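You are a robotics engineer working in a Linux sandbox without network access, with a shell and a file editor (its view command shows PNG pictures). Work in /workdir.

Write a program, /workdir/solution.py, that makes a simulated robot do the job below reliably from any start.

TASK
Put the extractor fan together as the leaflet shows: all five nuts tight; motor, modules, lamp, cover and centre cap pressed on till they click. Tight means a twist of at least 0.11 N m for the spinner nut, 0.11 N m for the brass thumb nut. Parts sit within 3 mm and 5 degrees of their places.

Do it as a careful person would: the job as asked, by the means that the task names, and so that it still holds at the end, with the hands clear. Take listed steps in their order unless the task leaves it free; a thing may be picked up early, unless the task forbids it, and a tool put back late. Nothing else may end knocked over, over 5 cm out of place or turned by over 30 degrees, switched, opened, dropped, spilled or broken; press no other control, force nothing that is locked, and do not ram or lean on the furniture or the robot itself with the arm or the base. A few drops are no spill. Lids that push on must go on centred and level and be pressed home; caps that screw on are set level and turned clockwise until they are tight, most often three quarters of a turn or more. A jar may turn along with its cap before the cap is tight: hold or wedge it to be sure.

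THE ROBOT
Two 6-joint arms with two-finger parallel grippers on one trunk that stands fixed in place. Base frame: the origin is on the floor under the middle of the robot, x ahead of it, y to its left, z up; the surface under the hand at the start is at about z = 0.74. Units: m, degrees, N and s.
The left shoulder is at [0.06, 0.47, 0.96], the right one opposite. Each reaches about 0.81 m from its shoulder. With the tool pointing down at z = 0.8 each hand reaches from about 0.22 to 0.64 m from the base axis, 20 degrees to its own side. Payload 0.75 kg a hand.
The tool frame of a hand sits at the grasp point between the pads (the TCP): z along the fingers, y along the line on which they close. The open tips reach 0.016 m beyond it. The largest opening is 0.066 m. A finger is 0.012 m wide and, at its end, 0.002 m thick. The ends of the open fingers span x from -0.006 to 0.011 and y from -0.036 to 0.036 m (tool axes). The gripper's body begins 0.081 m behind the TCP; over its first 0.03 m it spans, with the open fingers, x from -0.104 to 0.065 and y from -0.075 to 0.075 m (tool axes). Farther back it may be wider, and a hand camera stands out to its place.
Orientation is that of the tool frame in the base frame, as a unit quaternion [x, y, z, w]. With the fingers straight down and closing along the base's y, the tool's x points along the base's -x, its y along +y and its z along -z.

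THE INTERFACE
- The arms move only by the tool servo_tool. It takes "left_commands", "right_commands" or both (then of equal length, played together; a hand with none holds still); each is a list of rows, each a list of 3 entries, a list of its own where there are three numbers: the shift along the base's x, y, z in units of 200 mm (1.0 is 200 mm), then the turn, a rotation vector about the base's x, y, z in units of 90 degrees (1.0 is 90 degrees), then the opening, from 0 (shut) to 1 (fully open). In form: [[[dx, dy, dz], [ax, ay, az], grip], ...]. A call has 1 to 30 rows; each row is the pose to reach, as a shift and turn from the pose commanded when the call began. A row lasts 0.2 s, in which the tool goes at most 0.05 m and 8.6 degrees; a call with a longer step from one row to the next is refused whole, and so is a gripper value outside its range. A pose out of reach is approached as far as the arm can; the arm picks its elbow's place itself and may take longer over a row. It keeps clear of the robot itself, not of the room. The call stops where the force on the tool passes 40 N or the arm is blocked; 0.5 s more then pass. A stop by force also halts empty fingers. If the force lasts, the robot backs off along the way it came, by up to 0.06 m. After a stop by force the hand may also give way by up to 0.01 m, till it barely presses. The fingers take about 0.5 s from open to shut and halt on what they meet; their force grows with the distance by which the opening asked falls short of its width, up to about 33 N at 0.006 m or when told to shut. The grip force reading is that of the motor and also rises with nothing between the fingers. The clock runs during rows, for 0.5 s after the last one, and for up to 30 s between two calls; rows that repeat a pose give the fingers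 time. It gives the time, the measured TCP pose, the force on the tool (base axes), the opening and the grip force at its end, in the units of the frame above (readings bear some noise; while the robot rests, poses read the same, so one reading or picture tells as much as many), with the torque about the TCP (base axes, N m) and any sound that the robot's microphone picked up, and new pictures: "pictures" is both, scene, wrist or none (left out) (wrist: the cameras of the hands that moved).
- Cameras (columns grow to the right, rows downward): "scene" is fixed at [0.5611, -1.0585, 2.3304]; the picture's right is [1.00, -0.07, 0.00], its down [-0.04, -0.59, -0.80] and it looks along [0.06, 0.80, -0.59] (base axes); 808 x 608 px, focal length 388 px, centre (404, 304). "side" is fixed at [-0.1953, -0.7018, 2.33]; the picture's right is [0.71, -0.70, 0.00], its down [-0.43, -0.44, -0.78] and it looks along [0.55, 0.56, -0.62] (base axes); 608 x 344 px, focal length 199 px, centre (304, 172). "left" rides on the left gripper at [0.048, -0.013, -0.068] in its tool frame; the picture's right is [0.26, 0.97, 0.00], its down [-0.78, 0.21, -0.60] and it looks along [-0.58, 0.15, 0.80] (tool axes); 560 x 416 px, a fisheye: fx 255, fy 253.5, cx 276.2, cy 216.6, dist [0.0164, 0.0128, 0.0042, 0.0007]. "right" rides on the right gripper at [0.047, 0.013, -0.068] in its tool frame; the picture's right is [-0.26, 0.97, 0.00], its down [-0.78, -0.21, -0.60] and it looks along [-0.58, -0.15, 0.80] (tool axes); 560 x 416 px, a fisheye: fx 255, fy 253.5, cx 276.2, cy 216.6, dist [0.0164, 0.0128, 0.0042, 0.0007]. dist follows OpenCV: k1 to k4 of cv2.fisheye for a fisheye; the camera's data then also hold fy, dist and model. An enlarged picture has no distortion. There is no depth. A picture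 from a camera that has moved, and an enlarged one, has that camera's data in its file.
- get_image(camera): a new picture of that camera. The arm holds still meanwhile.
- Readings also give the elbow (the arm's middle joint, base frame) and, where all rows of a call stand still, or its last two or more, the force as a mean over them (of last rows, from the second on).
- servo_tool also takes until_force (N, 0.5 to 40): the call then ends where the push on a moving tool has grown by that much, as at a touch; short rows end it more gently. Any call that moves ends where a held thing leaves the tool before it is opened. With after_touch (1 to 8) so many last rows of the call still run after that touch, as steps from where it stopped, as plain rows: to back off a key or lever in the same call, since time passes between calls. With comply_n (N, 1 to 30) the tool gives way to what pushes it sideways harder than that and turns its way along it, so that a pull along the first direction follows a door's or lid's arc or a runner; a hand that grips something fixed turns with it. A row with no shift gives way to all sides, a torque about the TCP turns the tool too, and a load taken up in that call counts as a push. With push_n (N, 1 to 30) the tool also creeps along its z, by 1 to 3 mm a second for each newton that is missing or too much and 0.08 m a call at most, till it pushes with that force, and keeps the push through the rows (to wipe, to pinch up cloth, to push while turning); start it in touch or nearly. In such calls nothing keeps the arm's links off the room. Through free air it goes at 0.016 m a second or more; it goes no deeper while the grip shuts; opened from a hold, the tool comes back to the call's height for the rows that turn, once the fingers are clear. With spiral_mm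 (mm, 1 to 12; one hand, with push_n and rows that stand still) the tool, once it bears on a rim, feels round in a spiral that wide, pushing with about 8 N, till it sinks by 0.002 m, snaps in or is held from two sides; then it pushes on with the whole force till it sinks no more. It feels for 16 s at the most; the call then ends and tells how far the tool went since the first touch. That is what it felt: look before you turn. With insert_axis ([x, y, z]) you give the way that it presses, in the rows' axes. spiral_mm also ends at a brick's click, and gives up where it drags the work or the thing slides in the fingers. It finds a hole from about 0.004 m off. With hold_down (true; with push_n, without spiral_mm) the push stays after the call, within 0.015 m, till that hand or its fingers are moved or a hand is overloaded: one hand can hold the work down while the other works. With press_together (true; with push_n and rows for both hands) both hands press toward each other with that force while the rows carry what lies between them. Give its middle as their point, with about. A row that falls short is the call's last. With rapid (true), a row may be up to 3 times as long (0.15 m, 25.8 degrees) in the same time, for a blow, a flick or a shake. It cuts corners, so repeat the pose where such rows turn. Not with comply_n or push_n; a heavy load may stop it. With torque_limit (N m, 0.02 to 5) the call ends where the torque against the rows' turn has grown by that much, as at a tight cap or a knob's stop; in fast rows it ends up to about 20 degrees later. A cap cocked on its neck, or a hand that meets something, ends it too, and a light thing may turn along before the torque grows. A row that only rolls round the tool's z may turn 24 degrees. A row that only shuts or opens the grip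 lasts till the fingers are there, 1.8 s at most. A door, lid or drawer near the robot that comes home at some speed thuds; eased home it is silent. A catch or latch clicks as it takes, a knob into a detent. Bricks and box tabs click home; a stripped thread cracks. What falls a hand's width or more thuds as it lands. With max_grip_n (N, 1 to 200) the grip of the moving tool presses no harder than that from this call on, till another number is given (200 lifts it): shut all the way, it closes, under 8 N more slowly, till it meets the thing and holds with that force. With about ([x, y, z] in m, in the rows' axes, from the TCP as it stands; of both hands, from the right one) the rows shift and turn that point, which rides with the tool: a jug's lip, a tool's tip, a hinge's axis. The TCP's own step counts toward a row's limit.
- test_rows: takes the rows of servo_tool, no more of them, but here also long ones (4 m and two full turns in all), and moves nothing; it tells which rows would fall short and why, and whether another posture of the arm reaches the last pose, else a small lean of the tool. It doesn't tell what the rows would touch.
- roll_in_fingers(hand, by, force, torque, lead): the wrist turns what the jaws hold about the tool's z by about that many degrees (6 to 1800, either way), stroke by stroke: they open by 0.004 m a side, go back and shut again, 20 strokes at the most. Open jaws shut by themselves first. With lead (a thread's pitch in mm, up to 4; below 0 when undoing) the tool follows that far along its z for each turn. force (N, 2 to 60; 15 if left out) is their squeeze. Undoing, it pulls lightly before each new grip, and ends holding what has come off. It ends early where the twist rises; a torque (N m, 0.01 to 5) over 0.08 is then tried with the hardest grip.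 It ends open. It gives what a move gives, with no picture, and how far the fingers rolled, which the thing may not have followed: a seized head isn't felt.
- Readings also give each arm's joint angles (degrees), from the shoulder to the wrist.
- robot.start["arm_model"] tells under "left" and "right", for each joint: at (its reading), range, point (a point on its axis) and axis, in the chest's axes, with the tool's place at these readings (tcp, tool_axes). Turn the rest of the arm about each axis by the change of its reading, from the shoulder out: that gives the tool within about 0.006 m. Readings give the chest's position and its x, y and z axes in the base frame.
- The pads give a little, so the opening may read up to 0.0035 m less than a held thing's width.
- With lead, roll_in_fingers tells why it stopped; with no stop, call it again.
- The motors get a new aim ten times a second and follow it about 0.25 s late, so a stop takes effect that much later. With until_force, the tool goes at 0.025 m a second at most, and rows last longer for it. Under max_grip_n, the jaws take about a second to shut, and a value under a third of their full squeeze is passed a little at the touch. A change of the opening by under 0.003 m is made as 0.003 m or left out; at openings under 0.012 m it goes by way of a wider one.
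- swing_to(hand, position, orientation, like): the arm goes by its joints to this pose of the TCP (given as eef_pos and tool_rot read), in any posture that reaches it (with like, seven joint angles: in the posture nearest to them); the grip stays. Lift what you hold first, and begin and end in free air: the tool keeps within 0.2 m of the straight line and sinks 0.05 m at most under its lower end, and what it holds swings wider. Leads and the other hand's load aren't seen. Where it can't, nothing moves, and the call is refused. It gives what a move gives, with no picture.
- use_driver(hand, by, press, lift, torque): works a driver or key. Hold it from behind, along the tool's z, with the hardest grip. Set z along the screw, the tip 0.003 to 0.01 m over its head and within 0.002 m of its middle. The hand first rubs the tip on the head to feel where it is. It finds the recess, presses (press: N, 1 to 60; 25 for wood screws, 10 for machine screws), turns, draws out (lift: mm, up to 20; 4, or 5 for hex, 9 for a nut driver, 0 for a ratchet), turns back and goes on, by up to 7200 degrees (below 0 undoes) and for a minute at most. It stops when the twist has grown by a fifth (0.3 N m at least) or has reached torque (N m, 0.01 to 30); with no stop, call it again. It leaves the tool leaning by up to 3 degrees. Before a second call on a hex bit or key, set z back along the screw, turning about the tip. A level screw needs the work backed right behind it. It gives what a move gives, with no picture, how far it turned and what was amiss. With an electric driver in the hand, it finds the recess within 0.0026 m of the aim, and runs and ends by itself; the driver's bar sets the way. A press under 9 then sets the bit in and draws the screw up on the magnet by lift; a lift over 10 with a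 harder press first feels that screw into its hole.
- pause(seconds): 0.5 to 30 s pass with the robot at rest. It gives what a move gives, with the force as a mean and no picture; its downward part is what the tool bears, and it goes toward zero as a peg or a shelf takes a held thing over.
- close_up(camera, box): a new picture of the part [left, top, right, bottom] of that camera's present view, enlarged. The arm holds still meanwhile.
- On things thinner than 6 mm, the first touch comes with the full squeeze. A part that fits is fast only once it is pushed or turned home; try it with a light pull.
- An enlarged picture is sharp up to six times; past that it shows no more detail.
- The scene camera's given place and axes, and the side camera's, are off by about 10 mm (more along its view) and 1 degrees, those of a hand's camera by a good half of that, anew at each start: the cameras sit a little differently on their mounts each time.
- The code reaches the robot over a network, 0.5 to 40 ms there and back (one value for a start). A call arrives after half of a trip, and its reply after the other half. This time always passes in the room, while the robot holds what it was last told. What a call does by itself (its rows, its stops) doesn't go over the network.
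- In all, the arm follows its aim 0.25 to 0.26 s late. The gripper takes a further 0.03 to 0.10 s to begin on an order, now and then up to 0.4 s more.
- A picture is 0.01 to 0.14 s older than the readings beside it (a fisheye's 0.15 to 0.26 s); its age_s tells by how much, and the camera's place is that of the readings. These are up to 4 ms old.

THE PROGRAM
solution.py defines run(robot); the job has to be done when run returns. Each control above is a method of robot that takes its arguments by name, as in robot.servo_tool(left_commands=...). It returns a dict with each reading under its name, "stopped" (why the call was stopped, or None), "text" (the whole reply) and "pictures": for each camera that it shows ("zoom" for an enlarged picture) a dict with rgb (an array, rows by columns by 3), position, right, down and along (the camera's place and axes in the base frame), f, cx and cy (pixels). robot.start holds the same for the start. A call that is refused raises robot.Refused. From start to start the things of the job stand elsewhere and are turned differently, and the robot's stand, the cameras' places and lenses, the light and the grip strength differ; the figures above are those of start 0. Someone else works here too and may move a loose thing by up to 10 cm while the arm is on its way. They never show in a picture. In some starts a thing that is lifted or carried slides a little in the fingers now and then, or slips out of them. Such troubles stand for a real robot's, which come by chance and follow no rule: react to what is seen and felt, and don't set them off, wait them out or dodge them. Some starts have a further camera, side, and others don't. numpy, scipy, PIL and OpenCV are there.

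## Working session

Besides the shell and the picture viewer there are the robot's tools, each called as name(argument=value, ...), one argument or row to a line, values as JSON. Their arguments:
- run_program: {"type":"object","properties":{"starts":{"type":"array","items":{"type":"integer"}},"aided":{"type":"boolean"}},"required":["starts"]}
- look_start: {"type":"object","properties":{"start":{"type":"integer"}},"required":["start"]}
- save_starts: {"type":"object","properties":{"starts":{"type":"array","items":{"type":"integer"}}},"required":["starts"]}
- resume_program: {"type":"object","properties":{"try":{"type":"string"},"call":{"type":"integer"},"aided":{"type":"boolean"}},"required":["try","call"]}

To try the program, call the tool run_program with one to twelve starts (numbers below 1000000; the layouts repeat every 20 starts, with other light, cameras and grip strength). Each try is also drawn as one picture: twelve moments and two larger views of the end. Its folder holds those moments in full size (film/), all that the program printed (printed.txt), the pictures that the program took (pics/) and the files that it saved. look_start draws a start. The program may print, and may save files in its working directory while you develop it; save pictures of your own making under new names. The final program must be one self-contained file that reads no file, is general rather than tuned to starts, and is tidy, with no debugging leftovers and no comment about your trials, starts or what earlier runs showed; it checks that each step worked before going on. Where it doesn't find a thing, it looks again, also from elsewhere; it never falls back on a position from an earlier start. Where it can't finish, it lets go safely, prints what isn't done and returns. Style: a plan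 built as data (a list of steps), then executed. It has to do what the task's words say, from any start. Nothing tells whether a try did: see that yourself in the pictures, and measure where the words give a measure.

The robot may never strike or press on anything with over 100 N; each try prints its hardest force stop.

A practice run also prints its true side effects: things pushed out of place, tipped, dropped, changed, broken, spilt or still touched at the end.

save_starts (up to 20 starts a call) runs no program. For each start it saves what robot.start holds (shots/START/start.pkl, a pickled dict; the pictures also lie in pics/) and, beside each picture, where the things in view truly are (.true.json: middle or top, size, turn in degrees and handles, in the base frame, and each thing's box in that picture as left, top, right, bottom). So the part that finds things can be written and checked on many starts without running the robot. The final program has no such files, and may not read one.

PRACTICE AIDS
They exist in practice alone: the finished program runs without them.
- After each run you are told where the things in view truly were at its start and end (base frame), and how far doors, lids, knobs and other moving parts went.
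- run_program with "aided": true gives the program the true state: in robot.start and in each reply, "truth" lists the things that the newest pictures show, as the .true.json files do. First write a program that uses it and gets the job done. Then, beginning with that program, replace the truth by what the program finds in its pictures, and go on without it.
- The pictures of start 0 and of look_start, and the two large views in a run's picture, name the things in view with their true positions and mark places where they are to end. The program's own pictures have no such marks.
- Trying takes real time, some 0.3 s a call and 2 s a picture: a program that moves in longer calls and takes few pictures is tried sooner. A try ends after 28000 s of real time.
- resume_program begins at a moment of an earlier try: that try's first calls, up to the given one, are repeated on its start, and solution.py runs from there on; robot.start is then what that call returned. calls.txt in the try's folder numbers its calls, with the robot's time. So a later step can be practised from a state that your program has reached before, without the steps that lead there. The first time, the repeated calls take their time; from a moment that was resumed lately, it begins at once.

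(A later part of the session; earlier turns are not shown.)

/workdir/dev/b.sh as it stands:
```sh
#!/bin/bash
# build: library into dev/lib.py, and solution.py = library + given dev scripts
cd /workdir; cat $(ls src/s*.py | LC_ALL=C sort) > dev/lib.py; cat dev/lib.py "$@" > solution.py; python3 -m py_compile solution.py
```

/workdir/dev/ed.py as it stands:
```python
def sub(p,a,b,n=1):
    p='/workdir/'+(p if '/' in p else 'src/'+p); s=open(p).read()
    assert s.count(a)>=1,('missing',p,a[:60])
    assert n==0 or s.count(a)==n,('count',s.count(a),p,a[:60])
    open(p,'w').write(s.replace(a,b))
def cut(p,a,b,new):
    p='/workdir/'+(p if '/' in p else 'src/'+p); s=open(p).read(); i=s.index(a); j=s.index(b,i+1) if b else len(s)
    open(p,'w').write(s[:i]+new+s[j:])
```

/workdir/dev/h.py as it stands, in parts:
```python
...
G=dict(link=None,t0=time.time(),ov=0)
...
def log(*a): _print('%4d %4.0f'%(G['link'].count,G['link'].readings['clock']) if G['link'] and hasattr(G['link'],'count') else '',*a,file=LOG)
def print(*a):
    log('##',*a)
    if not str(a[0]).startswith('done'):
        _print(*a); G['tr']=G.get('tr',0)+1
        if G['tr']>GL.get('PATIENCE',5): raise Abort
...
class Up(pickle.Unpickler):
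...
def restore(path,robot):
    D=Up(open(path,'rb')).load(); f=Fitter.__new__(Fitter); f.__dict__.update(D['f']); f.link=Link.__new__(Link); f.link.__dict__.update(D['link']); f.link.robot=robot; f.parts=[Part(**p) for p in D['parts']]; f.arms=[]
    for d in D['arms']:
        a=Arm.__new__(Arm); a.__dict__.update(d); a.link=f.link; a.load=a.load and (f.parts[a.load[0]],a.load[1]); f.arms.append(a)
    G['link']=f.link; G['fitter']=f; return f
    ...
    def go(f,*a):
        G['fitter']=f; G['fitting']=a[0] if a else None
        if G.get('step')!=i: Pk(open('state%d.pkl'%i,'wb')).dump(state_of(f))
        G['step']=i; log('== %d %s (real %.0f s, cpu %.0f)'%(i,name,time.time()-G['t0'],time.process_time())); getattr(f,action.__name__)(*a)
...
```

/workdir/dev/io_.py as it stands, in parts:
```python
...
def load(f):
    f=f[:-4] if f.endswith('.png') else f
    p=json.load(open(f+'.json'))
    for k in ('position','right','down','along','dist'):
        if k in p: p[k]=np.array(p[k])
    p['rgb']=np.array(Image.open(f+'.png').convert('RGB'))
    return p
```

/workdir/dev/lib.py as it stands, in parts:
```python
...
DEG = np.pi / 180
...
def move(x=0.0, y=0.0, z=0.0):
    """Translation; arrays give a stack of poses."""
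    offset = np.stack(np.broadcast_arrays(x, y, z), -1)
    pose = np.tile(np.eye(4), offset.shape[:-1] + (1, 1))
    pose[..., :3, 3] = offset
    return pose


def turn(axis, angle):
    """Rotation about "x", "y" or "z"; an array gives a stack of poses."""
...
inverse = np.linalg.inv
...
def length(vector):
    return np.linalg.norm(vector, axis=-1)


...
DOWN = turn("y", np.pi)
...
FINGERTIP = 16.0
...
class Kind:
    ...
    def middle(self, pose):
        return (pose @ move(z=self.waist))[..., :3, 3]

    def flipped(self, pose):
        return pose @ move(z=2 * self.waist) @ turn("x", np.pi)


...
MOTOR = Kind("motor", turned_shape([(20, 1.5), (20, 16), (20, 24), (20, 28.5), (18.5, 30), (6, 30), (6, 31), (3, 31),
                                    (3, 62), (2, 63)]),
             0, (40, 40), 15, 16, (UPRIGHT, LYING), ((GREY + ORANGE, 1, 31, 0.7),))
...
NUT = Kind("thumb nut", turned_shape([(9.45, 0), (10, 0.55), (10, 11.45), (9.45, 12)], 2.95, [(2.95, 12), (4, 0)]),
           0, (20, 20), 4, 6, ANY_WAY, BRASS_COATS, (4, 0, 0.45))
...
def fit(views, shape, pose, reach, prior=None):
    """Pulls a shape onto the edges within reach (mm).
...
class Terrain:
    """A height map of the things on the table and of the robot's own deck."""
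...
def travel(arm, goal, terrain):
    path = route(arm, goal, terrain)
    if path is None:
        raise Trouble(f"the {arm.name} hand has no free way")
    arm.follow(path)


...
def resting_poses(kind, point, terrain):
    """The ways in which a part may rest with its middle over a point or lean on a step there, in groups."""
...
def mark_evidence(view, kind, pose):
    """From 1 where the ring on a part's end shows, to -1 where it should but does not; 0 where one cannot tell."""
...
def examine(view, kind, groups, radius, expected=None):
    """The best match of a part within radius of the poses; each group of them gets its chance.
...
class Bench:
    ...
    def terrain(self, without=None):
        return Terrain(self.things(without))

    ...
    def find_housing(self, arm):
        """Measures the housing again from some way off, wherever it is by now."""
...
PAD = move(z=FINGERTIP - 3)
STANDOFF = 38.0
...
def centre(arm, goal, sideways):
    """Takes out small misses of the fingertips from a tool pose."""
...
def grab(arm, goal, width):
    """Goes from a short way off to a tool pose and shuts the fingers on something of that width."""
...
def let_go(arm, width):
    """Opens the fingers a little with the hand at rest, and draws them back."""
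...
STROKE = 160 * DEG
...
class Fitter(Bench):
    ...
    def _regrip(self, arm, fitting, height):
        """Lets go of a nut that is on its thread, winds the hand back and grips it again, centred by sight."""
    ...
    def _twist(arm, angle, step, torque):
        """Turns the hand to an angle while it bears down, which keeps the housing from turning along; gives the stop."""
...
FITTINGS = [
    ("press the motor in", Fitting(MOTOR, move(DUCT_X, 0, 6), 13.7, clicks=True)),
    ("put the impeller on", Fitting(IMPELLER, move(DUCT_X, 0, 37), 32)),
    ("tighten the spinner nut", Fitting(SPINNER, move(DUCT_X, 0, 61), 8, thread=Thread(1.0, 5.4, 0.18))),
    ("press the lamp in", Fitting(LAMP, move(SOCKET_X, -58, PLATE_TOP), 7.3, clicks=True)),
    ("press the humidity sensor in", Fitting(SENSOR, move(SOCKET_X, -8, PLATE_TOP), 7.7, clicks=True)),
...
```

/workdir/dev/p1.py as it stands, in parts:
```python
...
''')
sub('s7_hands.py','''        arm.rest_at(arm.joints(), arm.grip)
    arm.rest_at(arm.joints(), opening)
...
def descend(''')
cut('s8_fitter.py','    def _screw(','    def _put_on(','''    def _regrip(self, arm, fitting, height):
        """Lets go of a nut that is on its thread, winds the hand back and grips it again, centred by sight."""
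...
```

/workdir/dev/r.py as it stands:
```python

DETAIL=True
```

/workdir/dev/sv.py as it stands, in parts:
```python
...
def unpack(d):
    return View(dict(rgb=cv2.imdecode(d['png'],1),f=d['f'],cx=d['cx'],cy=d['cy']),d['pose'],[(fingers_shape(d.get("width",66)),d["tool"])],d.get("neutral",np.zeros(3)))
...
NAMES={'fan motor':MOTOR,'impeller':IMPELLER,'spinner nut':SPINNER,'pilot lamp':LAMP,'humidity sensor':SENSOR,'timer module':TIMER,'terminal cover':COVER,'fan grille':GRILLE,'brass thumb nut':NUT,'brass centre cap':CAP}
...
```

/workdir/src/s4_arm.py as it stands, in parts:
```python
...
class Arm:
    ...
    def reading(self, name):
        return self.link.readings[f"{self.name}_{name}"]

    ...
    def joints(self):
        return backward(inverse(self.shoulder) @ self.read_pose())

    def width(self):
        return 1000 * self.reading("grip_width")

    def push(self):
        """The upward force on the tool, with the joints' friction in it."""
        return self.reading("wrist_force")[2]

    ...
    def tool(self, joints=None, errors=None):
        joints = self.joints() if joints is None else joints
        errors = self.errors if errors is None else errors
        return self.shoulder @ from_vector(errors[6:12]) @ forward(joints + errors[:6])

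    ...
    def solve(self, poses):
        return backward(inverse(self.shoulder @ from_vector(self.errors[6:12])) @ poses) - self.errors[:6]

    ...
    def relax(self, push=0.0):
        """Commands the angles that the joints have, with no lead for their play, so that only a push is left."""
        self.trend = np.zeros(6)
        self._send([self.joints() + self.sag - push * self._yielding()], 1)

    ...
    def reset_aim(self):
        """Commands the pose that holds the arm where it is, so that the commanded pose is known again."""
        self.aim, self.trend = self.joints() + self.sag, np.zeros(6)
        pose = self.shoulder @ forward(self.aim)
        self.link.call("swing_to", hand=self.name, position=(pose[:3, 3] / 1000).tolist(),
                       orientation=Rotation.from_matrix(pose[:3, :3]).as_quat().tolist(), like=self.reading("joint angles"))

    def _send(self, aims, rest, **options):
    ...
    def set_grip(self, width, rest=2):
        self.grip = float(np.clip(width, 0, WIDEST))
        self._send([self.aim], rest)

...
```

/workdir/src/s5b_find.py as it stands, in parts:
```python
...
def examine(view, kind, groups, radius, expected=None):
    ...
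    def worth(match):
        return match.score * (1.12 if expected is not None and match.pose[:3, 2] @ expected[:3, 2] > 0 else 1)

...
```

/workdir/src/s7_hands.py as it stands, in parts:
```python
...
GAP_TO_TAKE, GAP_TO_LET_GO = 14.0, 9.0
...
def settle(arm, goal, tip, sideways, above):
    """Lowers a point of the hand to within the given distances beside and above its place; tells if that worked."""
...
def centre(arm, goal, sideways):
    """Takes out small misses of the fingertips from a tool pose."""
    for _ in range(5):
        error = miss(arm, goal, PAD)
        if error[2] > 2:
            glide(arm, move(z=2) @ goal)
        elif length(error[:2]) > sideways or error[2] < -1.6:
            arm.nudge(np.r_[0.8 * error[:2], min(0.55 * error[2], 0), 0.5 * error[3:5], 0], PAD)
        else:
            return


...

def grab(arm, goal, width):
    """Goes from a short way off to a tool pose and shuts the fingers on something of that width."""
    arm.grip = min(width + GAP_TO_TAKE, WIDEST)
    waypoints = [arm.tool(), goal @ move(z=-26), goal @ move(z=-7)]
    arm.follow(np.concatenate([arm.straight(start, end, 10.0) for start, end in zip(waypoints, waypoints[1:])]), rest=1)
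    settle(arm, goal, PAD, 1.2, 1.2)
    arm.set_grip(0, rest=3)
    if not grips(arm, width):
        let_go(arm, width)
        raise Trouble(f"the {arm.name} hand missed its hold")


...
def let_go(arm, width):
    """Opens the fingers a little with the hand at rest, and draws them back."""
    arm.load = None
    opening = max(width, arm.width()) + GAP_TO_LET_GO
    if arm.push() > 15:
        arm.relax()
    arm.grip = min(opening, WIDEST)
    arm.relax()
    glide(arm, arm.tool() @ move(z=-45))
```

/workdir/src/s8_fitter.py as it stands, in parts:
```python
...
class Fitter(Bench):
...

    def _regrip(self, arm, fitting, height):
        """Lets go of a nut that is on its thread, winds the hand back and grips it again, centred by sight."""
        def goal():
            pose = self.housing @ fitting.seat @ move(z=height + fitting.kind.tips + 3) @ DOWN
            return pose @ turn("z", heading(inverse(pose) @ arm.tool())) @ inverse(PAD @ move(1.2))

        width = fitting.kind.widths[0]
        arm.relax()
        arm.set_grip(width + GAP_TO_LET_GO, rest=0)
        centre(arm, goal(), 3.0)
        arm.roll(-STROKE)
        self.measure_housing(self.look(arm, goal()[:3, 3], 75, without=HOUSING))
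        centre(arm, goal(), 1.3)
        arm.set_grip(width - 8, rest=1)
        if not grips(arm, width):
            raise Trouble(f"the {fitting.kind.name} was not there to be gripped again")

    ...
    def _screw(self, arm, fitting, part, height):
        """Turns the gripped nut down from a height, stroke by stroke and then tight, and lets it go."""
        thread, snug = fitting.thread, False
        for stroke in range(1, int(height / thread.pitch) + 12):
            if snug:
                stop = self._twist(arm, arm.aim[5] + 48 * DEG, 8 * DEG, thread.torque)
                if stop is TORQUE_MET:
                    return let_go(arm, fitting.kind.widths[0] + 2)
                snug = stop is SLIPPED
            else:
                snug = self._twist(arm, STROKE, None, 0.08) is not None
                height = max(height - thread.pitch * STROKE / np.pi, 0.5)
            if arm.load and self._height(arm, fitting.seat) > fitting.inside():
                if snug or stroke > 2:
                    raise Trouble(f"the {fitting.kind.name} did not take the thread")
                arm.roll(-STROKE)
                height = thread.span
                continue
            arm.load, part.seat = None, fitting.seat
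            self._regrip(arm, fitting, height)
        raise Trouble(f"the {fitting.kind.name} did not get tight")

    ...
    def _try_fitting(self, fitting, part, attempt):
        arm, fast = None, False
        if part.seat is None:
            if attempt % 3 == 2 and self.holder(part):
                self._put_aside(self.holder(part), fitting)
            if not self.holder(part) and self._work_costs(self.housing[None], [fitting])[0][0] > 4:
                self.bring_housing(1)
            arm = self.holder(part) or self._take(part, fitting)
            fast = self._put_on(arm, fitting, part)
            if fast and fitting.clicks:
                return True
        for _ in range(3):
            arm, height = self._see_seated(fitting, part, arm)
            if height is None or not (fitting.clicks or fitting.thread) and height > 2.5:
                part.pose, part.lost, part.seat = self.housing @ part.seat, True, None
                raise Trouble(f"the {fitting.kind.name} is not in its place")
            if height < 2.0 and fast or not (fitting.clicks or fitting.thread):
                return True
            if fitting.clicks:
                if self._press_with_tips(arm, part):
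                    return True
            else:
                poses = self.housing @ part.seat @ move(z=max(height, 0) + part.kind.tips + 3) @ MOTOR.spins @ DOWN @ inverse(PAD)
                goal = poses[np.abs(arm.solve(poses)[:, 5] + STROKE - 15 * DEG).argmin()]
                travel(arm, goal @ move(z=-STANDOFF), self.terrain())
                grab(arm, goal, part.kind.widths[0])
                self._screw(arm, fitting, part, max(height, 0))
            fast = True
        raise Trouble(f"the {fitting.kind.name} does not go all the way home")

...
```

```bash
cd /workdir; cat > dev/d7.py <<'EOF'
from sv import *
import re,sys
KN={k.name:k for k in NAMES.values()}
seen={}
for run in sys.argv[1:]:
    for l in open('/workdir/runs/%s/log.txt'%run):
        m=re.match(r' *(\d+) +\d+ +loose (.*?) ([\d.]+) \(other.*?\[(.*?)\] L(\d+) h(-?\d+)',l)
        if not m or float(m[3])<.2: continue
        k=KN[m[2]]; key=(run,k.name); seen[key]=seen.get(key,0)+1
        if not k.mark or seen[key]>7: continue
        v=unpack(pickle.load(open('/workdir/runs/%s/v_%04d.pkl'%(run,int(m[1])),'rb')))
        L,h=int(m[5])*DEG,int(m[6])*DEG; c=np.array(list(map(float,m[4].split())))
        T=Terrain([]); z=c[2]-(11 if 50<int(m[5])<130 else 0); T.heights[:]=749 if z>745 else 740
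        cands=[move(*c)@turn('z',h)@turn(ax,s*L) for ax in 'xy' for s in(1,-1)]
        pose=max((fit([v],k.shape,p,3) for p in cands),key=lambda m:m.score).pose
        out=[]
        for ex in (pose,k.flipped(pose)):
            b=examine(v,k,[ex[None]]+resting_poses(k,k.middle(pose),T),15,ex)
            out.append('%.2f %s'%(b.score,np.round(b.pose[:3,2],1)))
        print(run,m[1],k.name[:6],m[3],*out,np.round([mark_evidence(v,k,p) for p in(b.pose,k.flipped(b.pose))],1))
EOF
cd dev; python d7.py 049_start2 049_start10 049_start11 049_start14 2>&1 | cut -c1-150
```

```text
049_start2 206 spinne 0.67 0.67 [-0.  0.  1.] 0.67 [-0.  0.  1.] [ 0. -1.]
049_start2 305 humidi 0.88 0.88 [-0.  0.  1.] 0.88 [-0.  0.  1.] [1. 0.]
049_start2 330 timer 0.64 0.81 [-0.1 -1.   0. ] 0.81 [-0.1 -1.   0. ] [1. 0.]
049_start2 332 timer 0.68 0.81 [-0.1 -1.  -0. ] 0.81 [-0.1 -1.  -0. ] [1. 0.]
049_start2 334 timer 0.57 0.57 [0.1 1.  0. ] 0.59 [-0.1 -1.  -0. ] [0. 0.]
049_start2 349 timer 0.66 0.66 [-0.9  0.5  0. ] 0.60 [ 0.9 -0.5 -0. ] [0. 0.]
049_start2 351 timer 0.66 0.66 [ 0.9 -0.5  0. ] 0.63 [-0.9  0.5 -0. ] [0. 0.]
049_start2 353 timer 0.64 0.64 [-0.9  0.5  0. ] 0.57 [ 0.9 -0.5 -0. ] [0. 0.]
049_start2 355 timer 0.62 0.62 [ 0.9 -0.5  0. ] 0.59 [-0.9  0.5 -0. ] [0. 0.]
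049_start10 165 spinne 0.70 0.67 [ 0. -0. -1.] 0.57 [ 0. -0. -1.] [0.7 0. ]
049_start10 181 spinne 0.61 0.60 [ 0.  -1.   0.1] 0.60 [ 0.  -1.   0.1] [ 0. -1.]
049_start10 199 spinne 0.48 0.49 [-0.2  0.   1. ] 0.49 [-0.2  0.   1. ] [ 0. -1.]
049_start10 298 humidi 0.90 0.90 [-0. -0.  1.] 0.90 [-0. -0.  1.] [1. 0.]
049_start10 324 timer 0.60 0.60 [ 0.6 -0.8 -0. ] 0.60 [ 0.6 -0.8 -0. ] [ 0. -1.]
049_start10 326 timer 0.52 0.60 [ 0.6 -0.8 -0. ] 0.60 [ 0.6 -0.8 -0. ] [0. 0.]
049_start10 328 timer 0.68 0.68 [ 0.6 -0.8 -0. ] 0.63 [-0.6  0.8  0. ] [0. 0.]
049_start10 330 timer 0.52 0.60 [ 0.6 -0.8 -0. ] 0.60 [ 0.6 -0.8 -0. ] [0. 0.]
049_start10 332 timer 0.68 0.68 [ 0.6 -0.8 -0. ] 0.63 [-0.6  0.8  0. ] [0. 0.]
049_start10 334 timer 0.51 0.60 [ 0.6 -0.8 -0. ] 0.60 [ 0.6 -0.8 -0. ] [0. 0.]
049_start10 336 timer 0.68 0.69 [ 0.6 -0.8 -0. ] 0.61 [-0.8 -0.6 -0. ] [0. 0.]
049_start11 166 spinne 0.69 0.69 [-0.  0.  1.] 0.69 [-0.  0.  1.] [ 0. -1.]
049_start11 281 humidi 0.66 0.66 [ 1.  -0.2  0. ] 0.66 [ 1.  -0.2  0. ] [ 0. -1.]
049_start11 283 humidi 0.56 0.56 [ 1.  -0.2  0. ] 0.56 [ 1.  -0.2  0. ] [ 0. -1.]
049_start11 300 humidi 0.56 0.56 [-0.9  0.5  0. ] 0.59 [ 0.9 -0.5 -0. ] [0. 0.]
049_start11 302 humidi 0.60 0.59 [ 0.9 -0.5  0. ] 0.59 [ 0.9 -0.5  0. ] [ 0. -1.]
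049_start11 304 humidi 0.57 0.57 [-0.9  0.5  0. ] 0.60 [ 0.9 -0.5 -0. ] [0. 0.]
049_start11 306 humidi 0.61 0.61 [ 0.9 -0.5  0. ] 0.61 [ 0.9 -0.5  0. ] [ 0. -1.]
049_start11 308 humidi 0.54 0.54 [-0.9  0.5  0. ] 0.60 [ 0.9 -0.5 -0. ] [0. 0.]
049_start11 472 timer 0.78 0.78 [-0. -0.  1.] 0.78 [-0. -0.  1.] [1. 0.]
049_start11 543 thumb  0.65 0.65 [-0.  0.  1.] 0.65 [-0.  0.  1.] [ 0. -1.]
049_start14 154 spinne 0.71 0.69 [-0.  0.  1.] 0.67 [ 0. -0.  1.] [0.  0.1]
049_start14 171 spinne 0.53 0.53 [-0.  0.  1.] 0.53 [-0.  0.  1.] [ 0. -1.]
049_start14 293 humidi 0.87 0.87 [ 0. -0.  1.] 0.87 [ 0. -0.  1.] [1. 0.]
049_start14 319 timer 0.63 0.63 [ 0.3 -1.  -0. ] 0.63 [ 0.3 -1.  -0. ] [ 0. -1.]
049_start14 321 timer 0.61 0.61 [-0.3  1.  -0. ] 0.65 [ 0.3 -1.   0. ] [0. 0.]
049_start14 327 timer 0.65 0.65 [ 0.3 -1.  -0. ] 0.65 [ 0.3 -1.  -0. ] [ 0. -1.]
049_start14 329 timer 0.57 0.57 [-0.3  1.  -0. ] 0.62 [ 0.3 -1.   0. ] [0. 0.]
049_start14 331 timer 0.60 0.60 [ 0.3 -1.   0. ] 0.55 [-0.3  1.  -0. ] [0. 0.]
049_start14 333 timer 0.53 0.61 [ 0.3 -1.   0. ] 0.61 [ 0.3 -1.   0. ] [0. 0.]
049_start14 335 timer 0.61 0.61 [ 0.3 -1.   0. ] 0.56 [-0.3  1.  -0. ] [0. 0.]
```

```bash
cd /workdir; sed -i 's/match.pose\[:3, 2\] @ expected\[:3, 2\] > 0 else/match.pose[:3, 2] @ expected[:3, 2] > 0.7 else/' src/s5b_find.py; sed -n 612,616p runs/049_start11/calls.txt | cut -c1-150; cat > dev/k3.py <<'EOF'


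def run(robot):
    f=restore('/workdir/runs/049_start11/state15.pkl',robot); f.link.readings.update(robot.start)
    arm=f.arms[0]; arm.reset_aim(); fit_=FITTINGS[8][1]; G['fitting']=fit_
    part=min((p for p in f.parts if p.kind is NUT),key=lambda p:length(p.pose[:2,3]-[366.8,215.3])); part.seat=fit_.seat
    f.find_housing(arm)
    poses=f.housing@part.seat@move(z=7.5)@MOTOR.spins@DOWN@inverse(PAD)
    goal=poses[np.abs(arm.solve(poses)[:,5]+STROKE-15*DEG).argmin()]
    travel(arm,goal@move(z=-STANDOFF),f.terrain()); grab(arm,goal,20)
    def show(tag):
        P=inverse(f.housing@fit_.seat); T=move(z=FINGERTIP+4); t=arm.tool()
        log(tag,'nut in tool',(inverse(t@T)@f.housing@fit_.seat)[:3,3],'roll %.1f aim %.1f'%(arm.joints()[5]/DEG,arm.aim[5]/DEG),'w %.1f'%arm.width(),'Fz',arm.push(),'M',arm.reading('moment')[2],'grip',arm.reading('grip_force'))
    def trial(step,angle,lim):
        f._regrip(arm,fit_,0.5); show('grip')
        r=f._twist(arm,arm.aim[5]+angle*DEG,step and step*DEG,lim); show('TRIAL %s %s %s -> %s'%(step,angle,lim,r))
    try:
        for a in [(None,88,.08),(8,48,.18),(12,48,.18),(5,50,.18),(None,66,.18),(8,48,.18),(3,30,.18),(8,48,.25)]: trial(*a)
        for x in (-3,-1.5,3,5):
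            f._regrip(arm,fit_,0.5); arm.set_grip(29); centre(arm,arm.tool()@move(1.2-x),0.5); arm.set_grip(12); show('offset %s'%x)
        f._regrip(arm,fit_,0.5); arm.relax(push=11)
        for i in range(8):
            arm._send([np.r_[arm.aim[:5],arm.aim[5]+5*DEG]],2); show('slow')
    except Trouble as t: log('TROUBLE',t)
    let_go(arm,22); f.find_housing(arm)
EOF
dev/b.sh dev/h.py dev/k3.py
```

```text
612 1279.3 s close_up
613 1281.6 s servo_tool
614 1281.6 s close_up
615 1288.0 s servo_tool
616 1289.5 s servo_tool
```

resume_program(
  try="049_start11",
  call=614,
)

```text
start 11: the program ran to its end; ended at 1434 s after 149 calls; force stops 0; side effects: none; picture: runs/051_start11/film.png
truly, at the start (base frame, m): fan housing middle [0.491, -0.025, 0.779], turned 91.0 degrees; impeller middle [0.342, 0.305, 0.761], turned -10.0 degrees; fan grille middle [0.535, 0.415, 0.761], turned 29.0 degrees; fan motor middle [0.317, 0.161, 0.776], turned -76.0 degrees; spinner nut middle [0.469, 0.18, 0.758], turned 112.0 degrees; timer module middle [0.508, -0.46, 0.764], turned 176.0 degrees; humidity sensor middle [0.614, -0.355, 0.751], turned 154.0 degrees; pilot lamp middle [0.553, -0.422, 0.761], turned 37.0 degrees; terminal cover middle [0.312, -0.449, 0.765], turned 160.0 degrees; brass thumb nut middle [0.38, 0.22, 0.755], turned 118.0 degrees; brass thumb nut middle [0.38, 0.463, 0.75], turned 169.0 degrees; brass thumb nut middle [0.444, -0.234, 0.755], turned 30.0 degrees; brass thumb nut middle [0.341, -0.272, 0.755], turned -25.0 degrees; brass centre cap middle [0.383, -0.334, 0.756], turned -23.0 degrees; fan parts board middle [0.402, 0.313, 0.744], turned -90.0 degrees; fan fittings board middle [0.431, -0.32, 0.744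], turned -100.0 degrees
truly, at the end (base frame, m): fan housing middle [0.325, -0.009, 0.779], turned -87.0 degrees; impeller middle [0.325, 0.02, 0.789], turned -39.0 degrees; fan grille middle [0.324, 0.021, 0.816], turned 3.0 degrees; fan motor middle [0.323, 0.021, 0.778], turned -80.0 degrees; spinner nut middle [0.323, 0.021, 0.81], turned -127.0 degrees; pilot lamp middle [0.271, -0.087, 0.762], turned 85.0 degrees; terminal cover middle [0.348, -0.084, 0.768], turned -88.0 degrees; brass thumb nut middle [0.263, 0.076, 0.815], turned 76.0 degrees; brass thumb nut middle [0.38, 0.463, 0.75], turned 169.0 degrees; brass thumb nut middle [0.444, -0.234, 0.755], turned 30.0 degrees; brass thumb nut middle [0.341, -0.272, 0.755], turned -25.0 degrees; brass centre cap middle [0.383, -0.334, 0.756], turned -23.0 degrees; fan fittings board middle [0.431, -0.32, 0.744], turned -100.0 degrees; fan parts board middle [0.402, 0.313, 0.744], turned -90.0 degrees; fan leaflet middle [0.753, -0.016, 0.873], turned -93.0 degrees
```

```bash
cd /workdir; cut -c1-160 runs/051_start11/log.txt
```

```text
 544 1284   housing 0.63 [0.3 2.8 0. ] [-0.1  0.1 -0.2]
 550 1297    settle True [-0.2  0.9  0.6] F 3.5 n 4
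 551 1299   grab miss [0.1 0.8 0.7] w 18.0
 554 1302    centre [-0.3  3.6  0.7] -> [ 0.6 -0.2  1.3] n 1
 556 1302   housing 0.58 [ 0.1  3.8 -0. ] [ 0.  -0.   2.3]
 557 1304    centre [ 0.6 -2.5  1.2] -> [ 0.1 -0.1  1.1] n 1
 558 1305 grip nut in tool [ 1.2 -0.3 -0.8] roll -160.1 aim -160.2 w 18.5 Fz 3.2 M -0.03 grip 33.5
 560 1307    > servo_tool  stopped in row 3 (left hand): the torque grew by the amount asked; the commanded pose is now the measured one
 561 1308    roll the torque grew -149 [ 0.6 -1.4 -1.7] F 5.1 M 0.11 w 18.2
 561 1308 TRIAL None 88 0.08 -> the torque grew nut in tool [-1.  -1.1 -1.7] roll -148.6 aim -148.0 w 18.2 Fz 5.1 M 0.11 grip 32.5
 564 1310    centre [1.2 3.3 2.2] -> [ 0.5 -0.2  0.6] n 1
 566 1311   housing 0.57 [-1.6  0.1  0. ] [-0.  0. -0.]
 568 1313    centre [-0.7  1.6 -0.5] -> [-0.1  0.7 -1. ] n 2
 569 1315 grip nut in tool [ 0.7 -0.5  1.4] roll -160.0 aim -160.0 w 18.2 Fz -0.2 M 0.01 grip 32.8
 571 1317    > servo_tool  stopped in row 3 (left hand): the torque grew by the amount asked; the commanded pose is now the measured one
 572 1318    roll the torque grew -150 [-0.9 -0.3  1.2] F -2.1 M 0.11 w 18.2
 572 1318 TRIAL 8 48 0.18 -> the torque grew nut in tool [ 0.8 -0.6  1.2] roll -150.2 aim -149.7 w 18.2 Fz -2.1 M 0.11 grip 33.2
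 576 1320   housing 0.57 [ 0.2 -0.7 -0. ] [ 0.  -0.  -0.5]
 577 1322 grip nut in tool [ 0.9 -0.4  1.5] roll -159.6 aim -160.0 w 18.2 Fz -0.4 M -0.08 grip 32.7
 579 1324    > servo_tool  stopped in row 3 (left hand): the torque grew by the amount asked; the commanded pose is now the measured one
 580 1324    roll the torque grew -149 [-1.2 -0.4  1.3] F -0.1 M 0.1 w 18.0
 580 1324 TRIAL 12 48 0.18 -> the torque grew nut in tool [ 1.1 -0.7  1.3] roll -149.3 aim -148.8 w 18.0 Fz -0.1 M 0.1 grip 32.8
 584 1327   housing 0.57 [-1.1  1.   0. ] [-0.   0.   0.2]
 585 1328 grip nut in tool [ 0.1 -0.7  1.6] roll -159.7 aim -160.0 w 18.4 Fz -0.6 M -0.03 grip 33.1
 587 1331    > servo_tool  stopped in row 4 (left hand): the torque grew by the amount asked; the commanded pose is now the measured one
 588 1332    roll the torque grew -147 [-1.  -0.7  1.6] F -0.2 M 0.06 w 18.2
 588 1332 TRIAL 5 50 0.18 -> the torque grew nut in tool [ 0.7 -1.   1.6] roll -147.2 aim -147.0 w 18.2 Fz -0.2 M 0.06 grip 32.8
 592 1334   housing 0.56 [-1.3  1.1  0. ] [0.  0.  0.8]
 593 1336 grip nut in tool [ 0.7 -1.   2.3] roll -159.7 aim -160.0 w 18.4 Fz -0.6 M -0.09 grip 33.1
 595 1338    > servo_tool  stopped in row 3 (left hand): the torque grew by the amount asked; the commanded pose is now the measured one
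 596 1338    roll the torque grew -144 [-0.4 -2.   2.5] F -1.3 M 0.08 w 12.4
 596 1338 TRIAL None 66 0.18 -> the torque grew nut in tool [-0.5 -1.9  2.5] roll -143.9 aim -143.3 w 12.4 Fz -1.3 M 0.08 grip 0.1
 601 1343    centre [ 1.7  1.2 -2.3] -> [-0.1  0.3 -1.6] n 3
 603 1344   housing 0.61 [-6.7 -3.4 -0.1] [ 0.  -0.  -3.2]
 605 1346    centre [-1.  10.1 -1.5] -> [0.2 0.1 1. ] n 2
 606 1348 grip nut in tool [ 2.4 -0.2 -0.6] roll -159.5 aim -159.7 w 18.7 Fz -0.6 M 0.01 grip 33.1
 608 1350    > servo_tool  stopped in row 4 (left hand): the torque grew by the amount asked; the commanded pose is now the measured one
 609 1351    roll the torque grew -140 [-2.2 -0.1 -1. ] F -3.0 M 0.02 w 18.2
 609 1351 TRIAL 8 48 0.18 -> the torque grew nut in tool [ 1.9 -1.  -1.1] roll -140.5 aim -140.2 w 18.2 Fz -3.0 M 0.02 grip 32.8
 613 1354   housing 0.58 [-1.4  0.8  0. ] [0.  0.  0.1]
 614 1355    centre [1.2 0.5 1.3] -> [1.1 0.3 1.1] n 1
 615 1356 grip nut in tool [ 1.3 -0.6 -0.4] roll -159.5 aim -159.8 w 18.7 Fz 0.2 M -0.06 grip 33.0
 617 1359    > servo_tool  stopped in row 8 (left hand): the torque grew by the amount asked; the commanded pose is now the measured one
 618 1360    roll the torque grew -141 [-1.3 -0.2 -1. ] F -0.6 M 0.03 w 18.2
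 618 1360 TRIAL 3 30 0.18 -> the torque grew nut in tool [ 1.1 -0.7 -1. ] roll -141.0 aim -140.7 w 18.2 Fz -0.6 M 0.03 grip 32.9
 622 1363   housing 0.59 [ 0.5 -0.3 -0. ] [-0.  -0.  -0.5]
 623 1364 grip nut in tool [ 1.2 -0.6 -0.7] roll -160.0 aim -160.0 w 18.7 Fz -0.5 M -0.01 grip 33.6
 625 1367    > servo_tool  stopped in row 5 (left hand): the torque grew by the amount asked; the commanded pose is now the measured one
 626 1368    roll the torque grew -132 [-0.9 -1.9 -0.4] F -0.4 M 0.02 w 18.5
 626 1368 TRIAL 8 48 0.25 -> the torque grew nut in tool [-0.4 -2.  -0.5] roll -131.8 aim -131.4 w 18.5 Fz -0.4 M 0.02 grip 32.9
 630 1371   housing 0.58 [-0.1 -2.2  0. ] [ 0.   0.  -1.5]
 631 1372    centre [2.2 1.7 0.7] -> [0.6 1.1 0.5] n 1
 637 1378    centre [ 0.2 -4.2 -0.2] -> [ 0.2 -0.2 -0.6] n 4
 638 1380 offset -3 nut in tool [-3.5 -0.6  0.7] roll -159.5 aim -159.7 w 17.1 Fz 0.8 M -0.05 grip 32.7
 641 1382    centre [ 0.6  4.3 -0.4] -> [-0.5  1.2 -0.4] n 1
 643 1383   housing 0.59 [ 2.2 -4.6 -0. ] [-0.  -0.  -2.9]
 645 1386    centre [-1.   1.6 -0.5] -> [ 0.5 -0.9 -0.6] n 2
 650 1391    centre [ 0.1 -2.7 -0.2] -> [0.1 0.3 0.1] n 3
 651 1393 offset -1.5 nut in tool [ 0.3 -1.1  1. ] roll -159.9 aim -159.8 w 18.7 Fz 0.4 M 0.0 grip 33.2
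 655 1395   housing 0.60 [-0.7 -0.4  0. ] [-0.   0.  -0.1]
 656 1396    centre [ 0.1  1.3 -0.8] -> [ 0.2  0.9 -0.9] n 1
 661 1402    centre [-0.1  1.8  0.1] -> [ 0.3 -0.1  0.3] n 3
 662 1403 offset 3 nut in tool [ 4.1 -1.1  1.1] roll -159.5 aim -159.7 w 18.7 Fz -0.2 M -0.09 grip 32.7
 666 1406   housing 0.58 [-0.5  0.3  0. ] [-0.  -0.   0.2]
 667 1407    centre [ 0.1 -2.  -1.1] -> [ 0.6 -0.8 -1.2] n 1
 670 1410    centre [-0.2  3.8  0.3] -> [0.2 0.5 0.2] n 1
 671 1412 offset 5 nut in tool [ 5.6 -0.9  1.1] roll -160.0 aim -159.8 w 18.7 Fz -0.3 M 0.03 grip 33.4
 674 1415    centre [ 0.3 -3.8 -1.2] -> [-0.  -1.5 -1.2] n 1
 676 1415   housing 0.57 [-0.1 -0.3  0. ] [ 0.   0.  -0.3]
 679 1419 slow nut in tool [ 2.5 -0.9  1.2] roll -155.7 aim -155.2 w 18.7 Fz 7.3 M 0.17 grip 33.1
 680 1420 slow nut in tool [ 2.6 -1.1  1. ] roll -150.6 aim -150.2 w 18.5 Fz 5.3 M 0.17 grip 33.0
 681 1421 slow nut in tool [ 2.6 -1.2  1. ] roll -145.7 aim -145.2 w 18.2 Fz 4.3 M 0.14 grip 33.1
 682 1422 slow nut in tool [ 2.3 -1.3  1. ] roll -141.5 aim -140.2 w 18.2 Fz 5.2 M 0.31 grip 33.1
 683 1423 slow nut in tool [ 1.9 -1.6  1. ] roll -136.8 aim -135.2 w 18.4 Fz 5.9 M 0.35 grip 33.1
 684 1424 slow nut in tool [ 1.1 -2.   0.6] roll -131.3 aim -130.2 w 18.5 Fz 6.2 M 0.34 grip 33.0
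 685 1426 slow nut in tool [ 0.4 -2.2  0.7] roll -126.8 aim -125.2 w 18.7 Fz 7.2 M 0.38 grip 32.8
 686 1427 slow nut in tool [-0.9 -2.4  0.8] roll -120.7 aim -120.2 w 18.4 Fz 6.2 M 0.14 grip 33.1
 690 1434   housing 0.63 [-2.  -1.4  0. ] [-0.   0.  -1.3]
```

```bash
cd /workdir/dev; cat > p2.py <<'EOF'
from ed import *
sub('s8_fitter.py','''    def _regrip(self, arm, fitting, height):
        """Lets go of a nut that is on its thread, winds the hand back and grips it again, centred by sight."""''','''    def _regrip(self, arm, fitting, height, inset):
        """Opens the fingers around a nut on its thread, winds the hand back, and grips it inset from the roll axis."""''')
sub('s8_fitter.py','inverse(PAD @ move(1.2))','inverse(PAD @ move(inset))')
sub('s8_fitter.py','''        thread, snug = fitting.thread, False
        for stroke in range(1, int(height / thread.pitch) + 12):
            if snug:''','''        thread, snug = fitting.thread, height < 1
        for stroke in range(1, int(height / thread.pitch) + 12):
            if not arm.load:
                self._regrip(arm, fitting, height, 3.0 if snug else 1.5)
            if snug:''')
sub('s8_fitter.py','STROKE / np.pi, 0.5)','STROKE / np.pi, 0)')
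sub('s8_fitter.py','''            arm.load, part.seat = None, fitting.seat
            self._regrip(arm, fitting, height)
''','''            arm.load, part.seat = None, fitting.seat
''')
sub('s8_fitter.py','"""Turns the gripped nut down from a height, stroke by stroke and then tight, and lets it go."""','"""Turns the nut between the fingers down from a height, stroke by stroke and then tight, and lets it go."""')
sub('s8_fitter.py','grab(arm, goal, part.kind.widths[0])','approach(arm, goal, part.kind.widths[0])')
sub('s8_fitter.py','''        arm.relax()
        arm.set_grip(width + GAP_TO_LET_GO, rest=0)
''','''        if arm.width() < width + 3:
            arm.relax()
            arm.set_grip(width + GAP_TO_LET_GO, rest=0)
''')
sub('s7_hands.py','error[2] < -1.6','error[2] < -1.2')
sub('s7_hands.py','''def grab(arm, goal, width):
    """Goes from a short way off to a tool pose and shuts the fingers on something of that width."""
''','''def approach(arm, goal, width):
    """Goes from a short way off to a tool pose, with the fingers open around something of that width."""
''')
sub('s7_hands.py','''    settle(arm, goal, PAD, 1.2, 1.2)
''','''    settle(arm, goal, PAD, 1.2, 1.2)


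def grab(arm, goal, width):
    approach(arm, goal, width)
''')
EOF
python p2.py; cd ..; sed -n '/def _regrip/,/def _put_on/p' src/s8_fitter.py; echo 'PATIENCE=7' > dev/r.py; sed -i '1i\\n' dev/r.py; dev/b.sh dev/r.py dev/h.py; cat dev/mock.py | head -30
```

```text
    def _regrip(self, arm, fitting, height, inset):
        """Opens the fingers around a nut on its thread, winds the hand back, and grips it inset from the roll axis."""
        def goal():
            pose = self.housing @ fitting.seat @ move(z=height + fitting.kind.tips + 3) @ DOWN
            return pose @ turn("z", heading(inverse(pose) @ arm.tool())) @ inverse(PAD @ move(inset))

        width = fitting.kind.widths[0]
        if arm.width() < width + 3:
            arm.relax()
            arm.set_grip(width + GAP_TO_LET_GO, rest=0)
        centre(arm, goal(), 3.0)
        arm.roll(-STROKE)
        self.measure_housing(self.look(arm, goal()[:3, 3], 75, without=HOUSING))
        centre(arm, goal(), 1.3)
        arm.set_grip(width - 8, rest=1)
        if not grips(arm, width):
            raise Trouble(f"the {fitting.kind.name} was not there to be gripped again")

    @staticmethod
    def _twist(arm, angle, step, torque):
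        """Turns the hand to an angle while it bears down, which keeps the housing from turning along; gives the stop."""
        arm.relax(push=11)
        try:
            arm.roll(angle, step, torque)
        except Trouble as trouble:
            for stop in (TORQUE_MET, SLIPPED):
                if stop in str(trouble):
                    return stop
            raise
        return None

    def _screw(self, arm, fitting, part, height):
        """Turns the nut between the fingers down from a height, stroke by stroke and then tight, and lets it go."""
        thread, snug = fitting.thread, height < 1
        for stroke in range(1, int(height / thread.pitch) + 12):
            if not arm.load:
                self._regrip(arm, fitting, height, 3.0 if snug else 1.5)
            if snug:
                stop = self._twist(arm, arm.aim[5] + 48 * DEG, 8 * DEG, thread.torque)
                if stop is TORQUE_MET:
                    return let_go(arm, fitting.kind.widths[0] + 2)
                snug = stop is SLIPPED
            else:
                snug = self._twist(arm, STROKE, None, 0.08) is not None
                height = max(height - thread.pitch * STROKE / np.pi, 0)
            if arm.load and self._height(arm, fitting.seat) > fitting.inside():
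                if snug or stroke > 2:
                    raise Trouble(f"the {fitting.kind.name} did not take the thread")
                arm.roll(-STROKE)
                height = thread.span
                continue
            arm.load, part.seat = None, fitting.seat
        raise Trouble(f"the {fitting.kind.name} did not get tight")

    def _put_on(self, arm, fitting, part):
"""Kinematic mock: checks the planning only."""
import lib,json,glob,sys,time,pickle,traceback
from lib import *
np.set_printoptions(precision=0,suppress=True,linewidth=200)
NAMES={'fan motor':MOTOR,'impeller':IMPELLER,'spinner nut':SPINNER,'pilot lamp':LAMP,'humidity sensor':SENSOR,'timer module':TIMER,'terminal cover':COVER,'fan grille':GRILLE,'brass thumb nut':NUT,'brass centre cap':CAP}
START=pickle.load(open('/workdir/shots/0/start.pkl','rb'))
LEAF={0:(725,50,-6),1:(755,-17,-15),2:(696,172,-1),4:(733,172,16),6:(738,-7,6),9:(789,-65,-1),10:(743,-97,-3),11:(741,-26,-3),14:(730,-68,2),15:(739,-62,-5),16:(684,99,-2),18:(751,152,6)}
class Robot:
    start=START
    class Refused(Exception): pass
OUT=[]; ROWS=[0]
def _send(s,aims,rest,**k):
    q=np.array(aims)-Arm.SAG
    if (np.minimum(q-JOINT_LOW,JOINT_HIGH-q)<-3*DEG).any(): OUT.append('LIMIT%s'%(q[np.minimum(q-JOINT_LOW,JOINT_HIGH-q).min(1).argmin()]/DEG))
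    if len(q)>1 and np.abs(np.diff(q,axis=0)).max()>40*DEG: OUT.append('JUMP')
    s.aim=aims[-1]; s.q=s.aim-s.sag-s.trend*s.PLAY; ROWS[0]+=len(aims)+rest+2.5
Arm._send=_send; _j=Arm.joints; Arm.joints=lambda s:s.q if hasattr(s,'q') else _j(s); Arm.reset_aim=lambda s:None
Arm.width=lambda s:max(s.grip,getattr(s,'w',0)); Arm.push=lambda s:0
def grab(arm,goal,width): glide(arm,goal); arm.grip=0; arm.w=width-1.5
_lg=lib.let_go
def let_go(arm,w): _lg(arm,w); arm.w=0
lib.grab=grab; lib.let_go=let_go; lib.descend=lambda arm,goal,*a:glide(arm,goal)
class M(Fitter):
    def look(s,*a,**k): return None
    def _measure_housing(s,*a): return True
    def find_housing(s,arm): go_to_view(s.use(arm),s.high_terrain(),s.housing[:3,3]+[0,0,30],240,0,25)
    def measure_loose(s,arm,p): p.pose=tidied(p.kind,p.pose)
    def measure_held(s,arm): return True
    def _insert(s,arm,f,seat): glide(arm,move(z=4*bool(f.thread))@s.housing@seat@inverse(arm.load[1])); OUT.append('%s:%s%s r%.0f'%(f.kind.name[:5],arm.name[0],'' if lean(DOWN@arm.tool())<.05 else '/%.0f'%(lean(DOWN@arm.tool())/DEG),length((arm.tool()-arm.shoulder)[:2,3])))
    def _press(s,arm): return True
```

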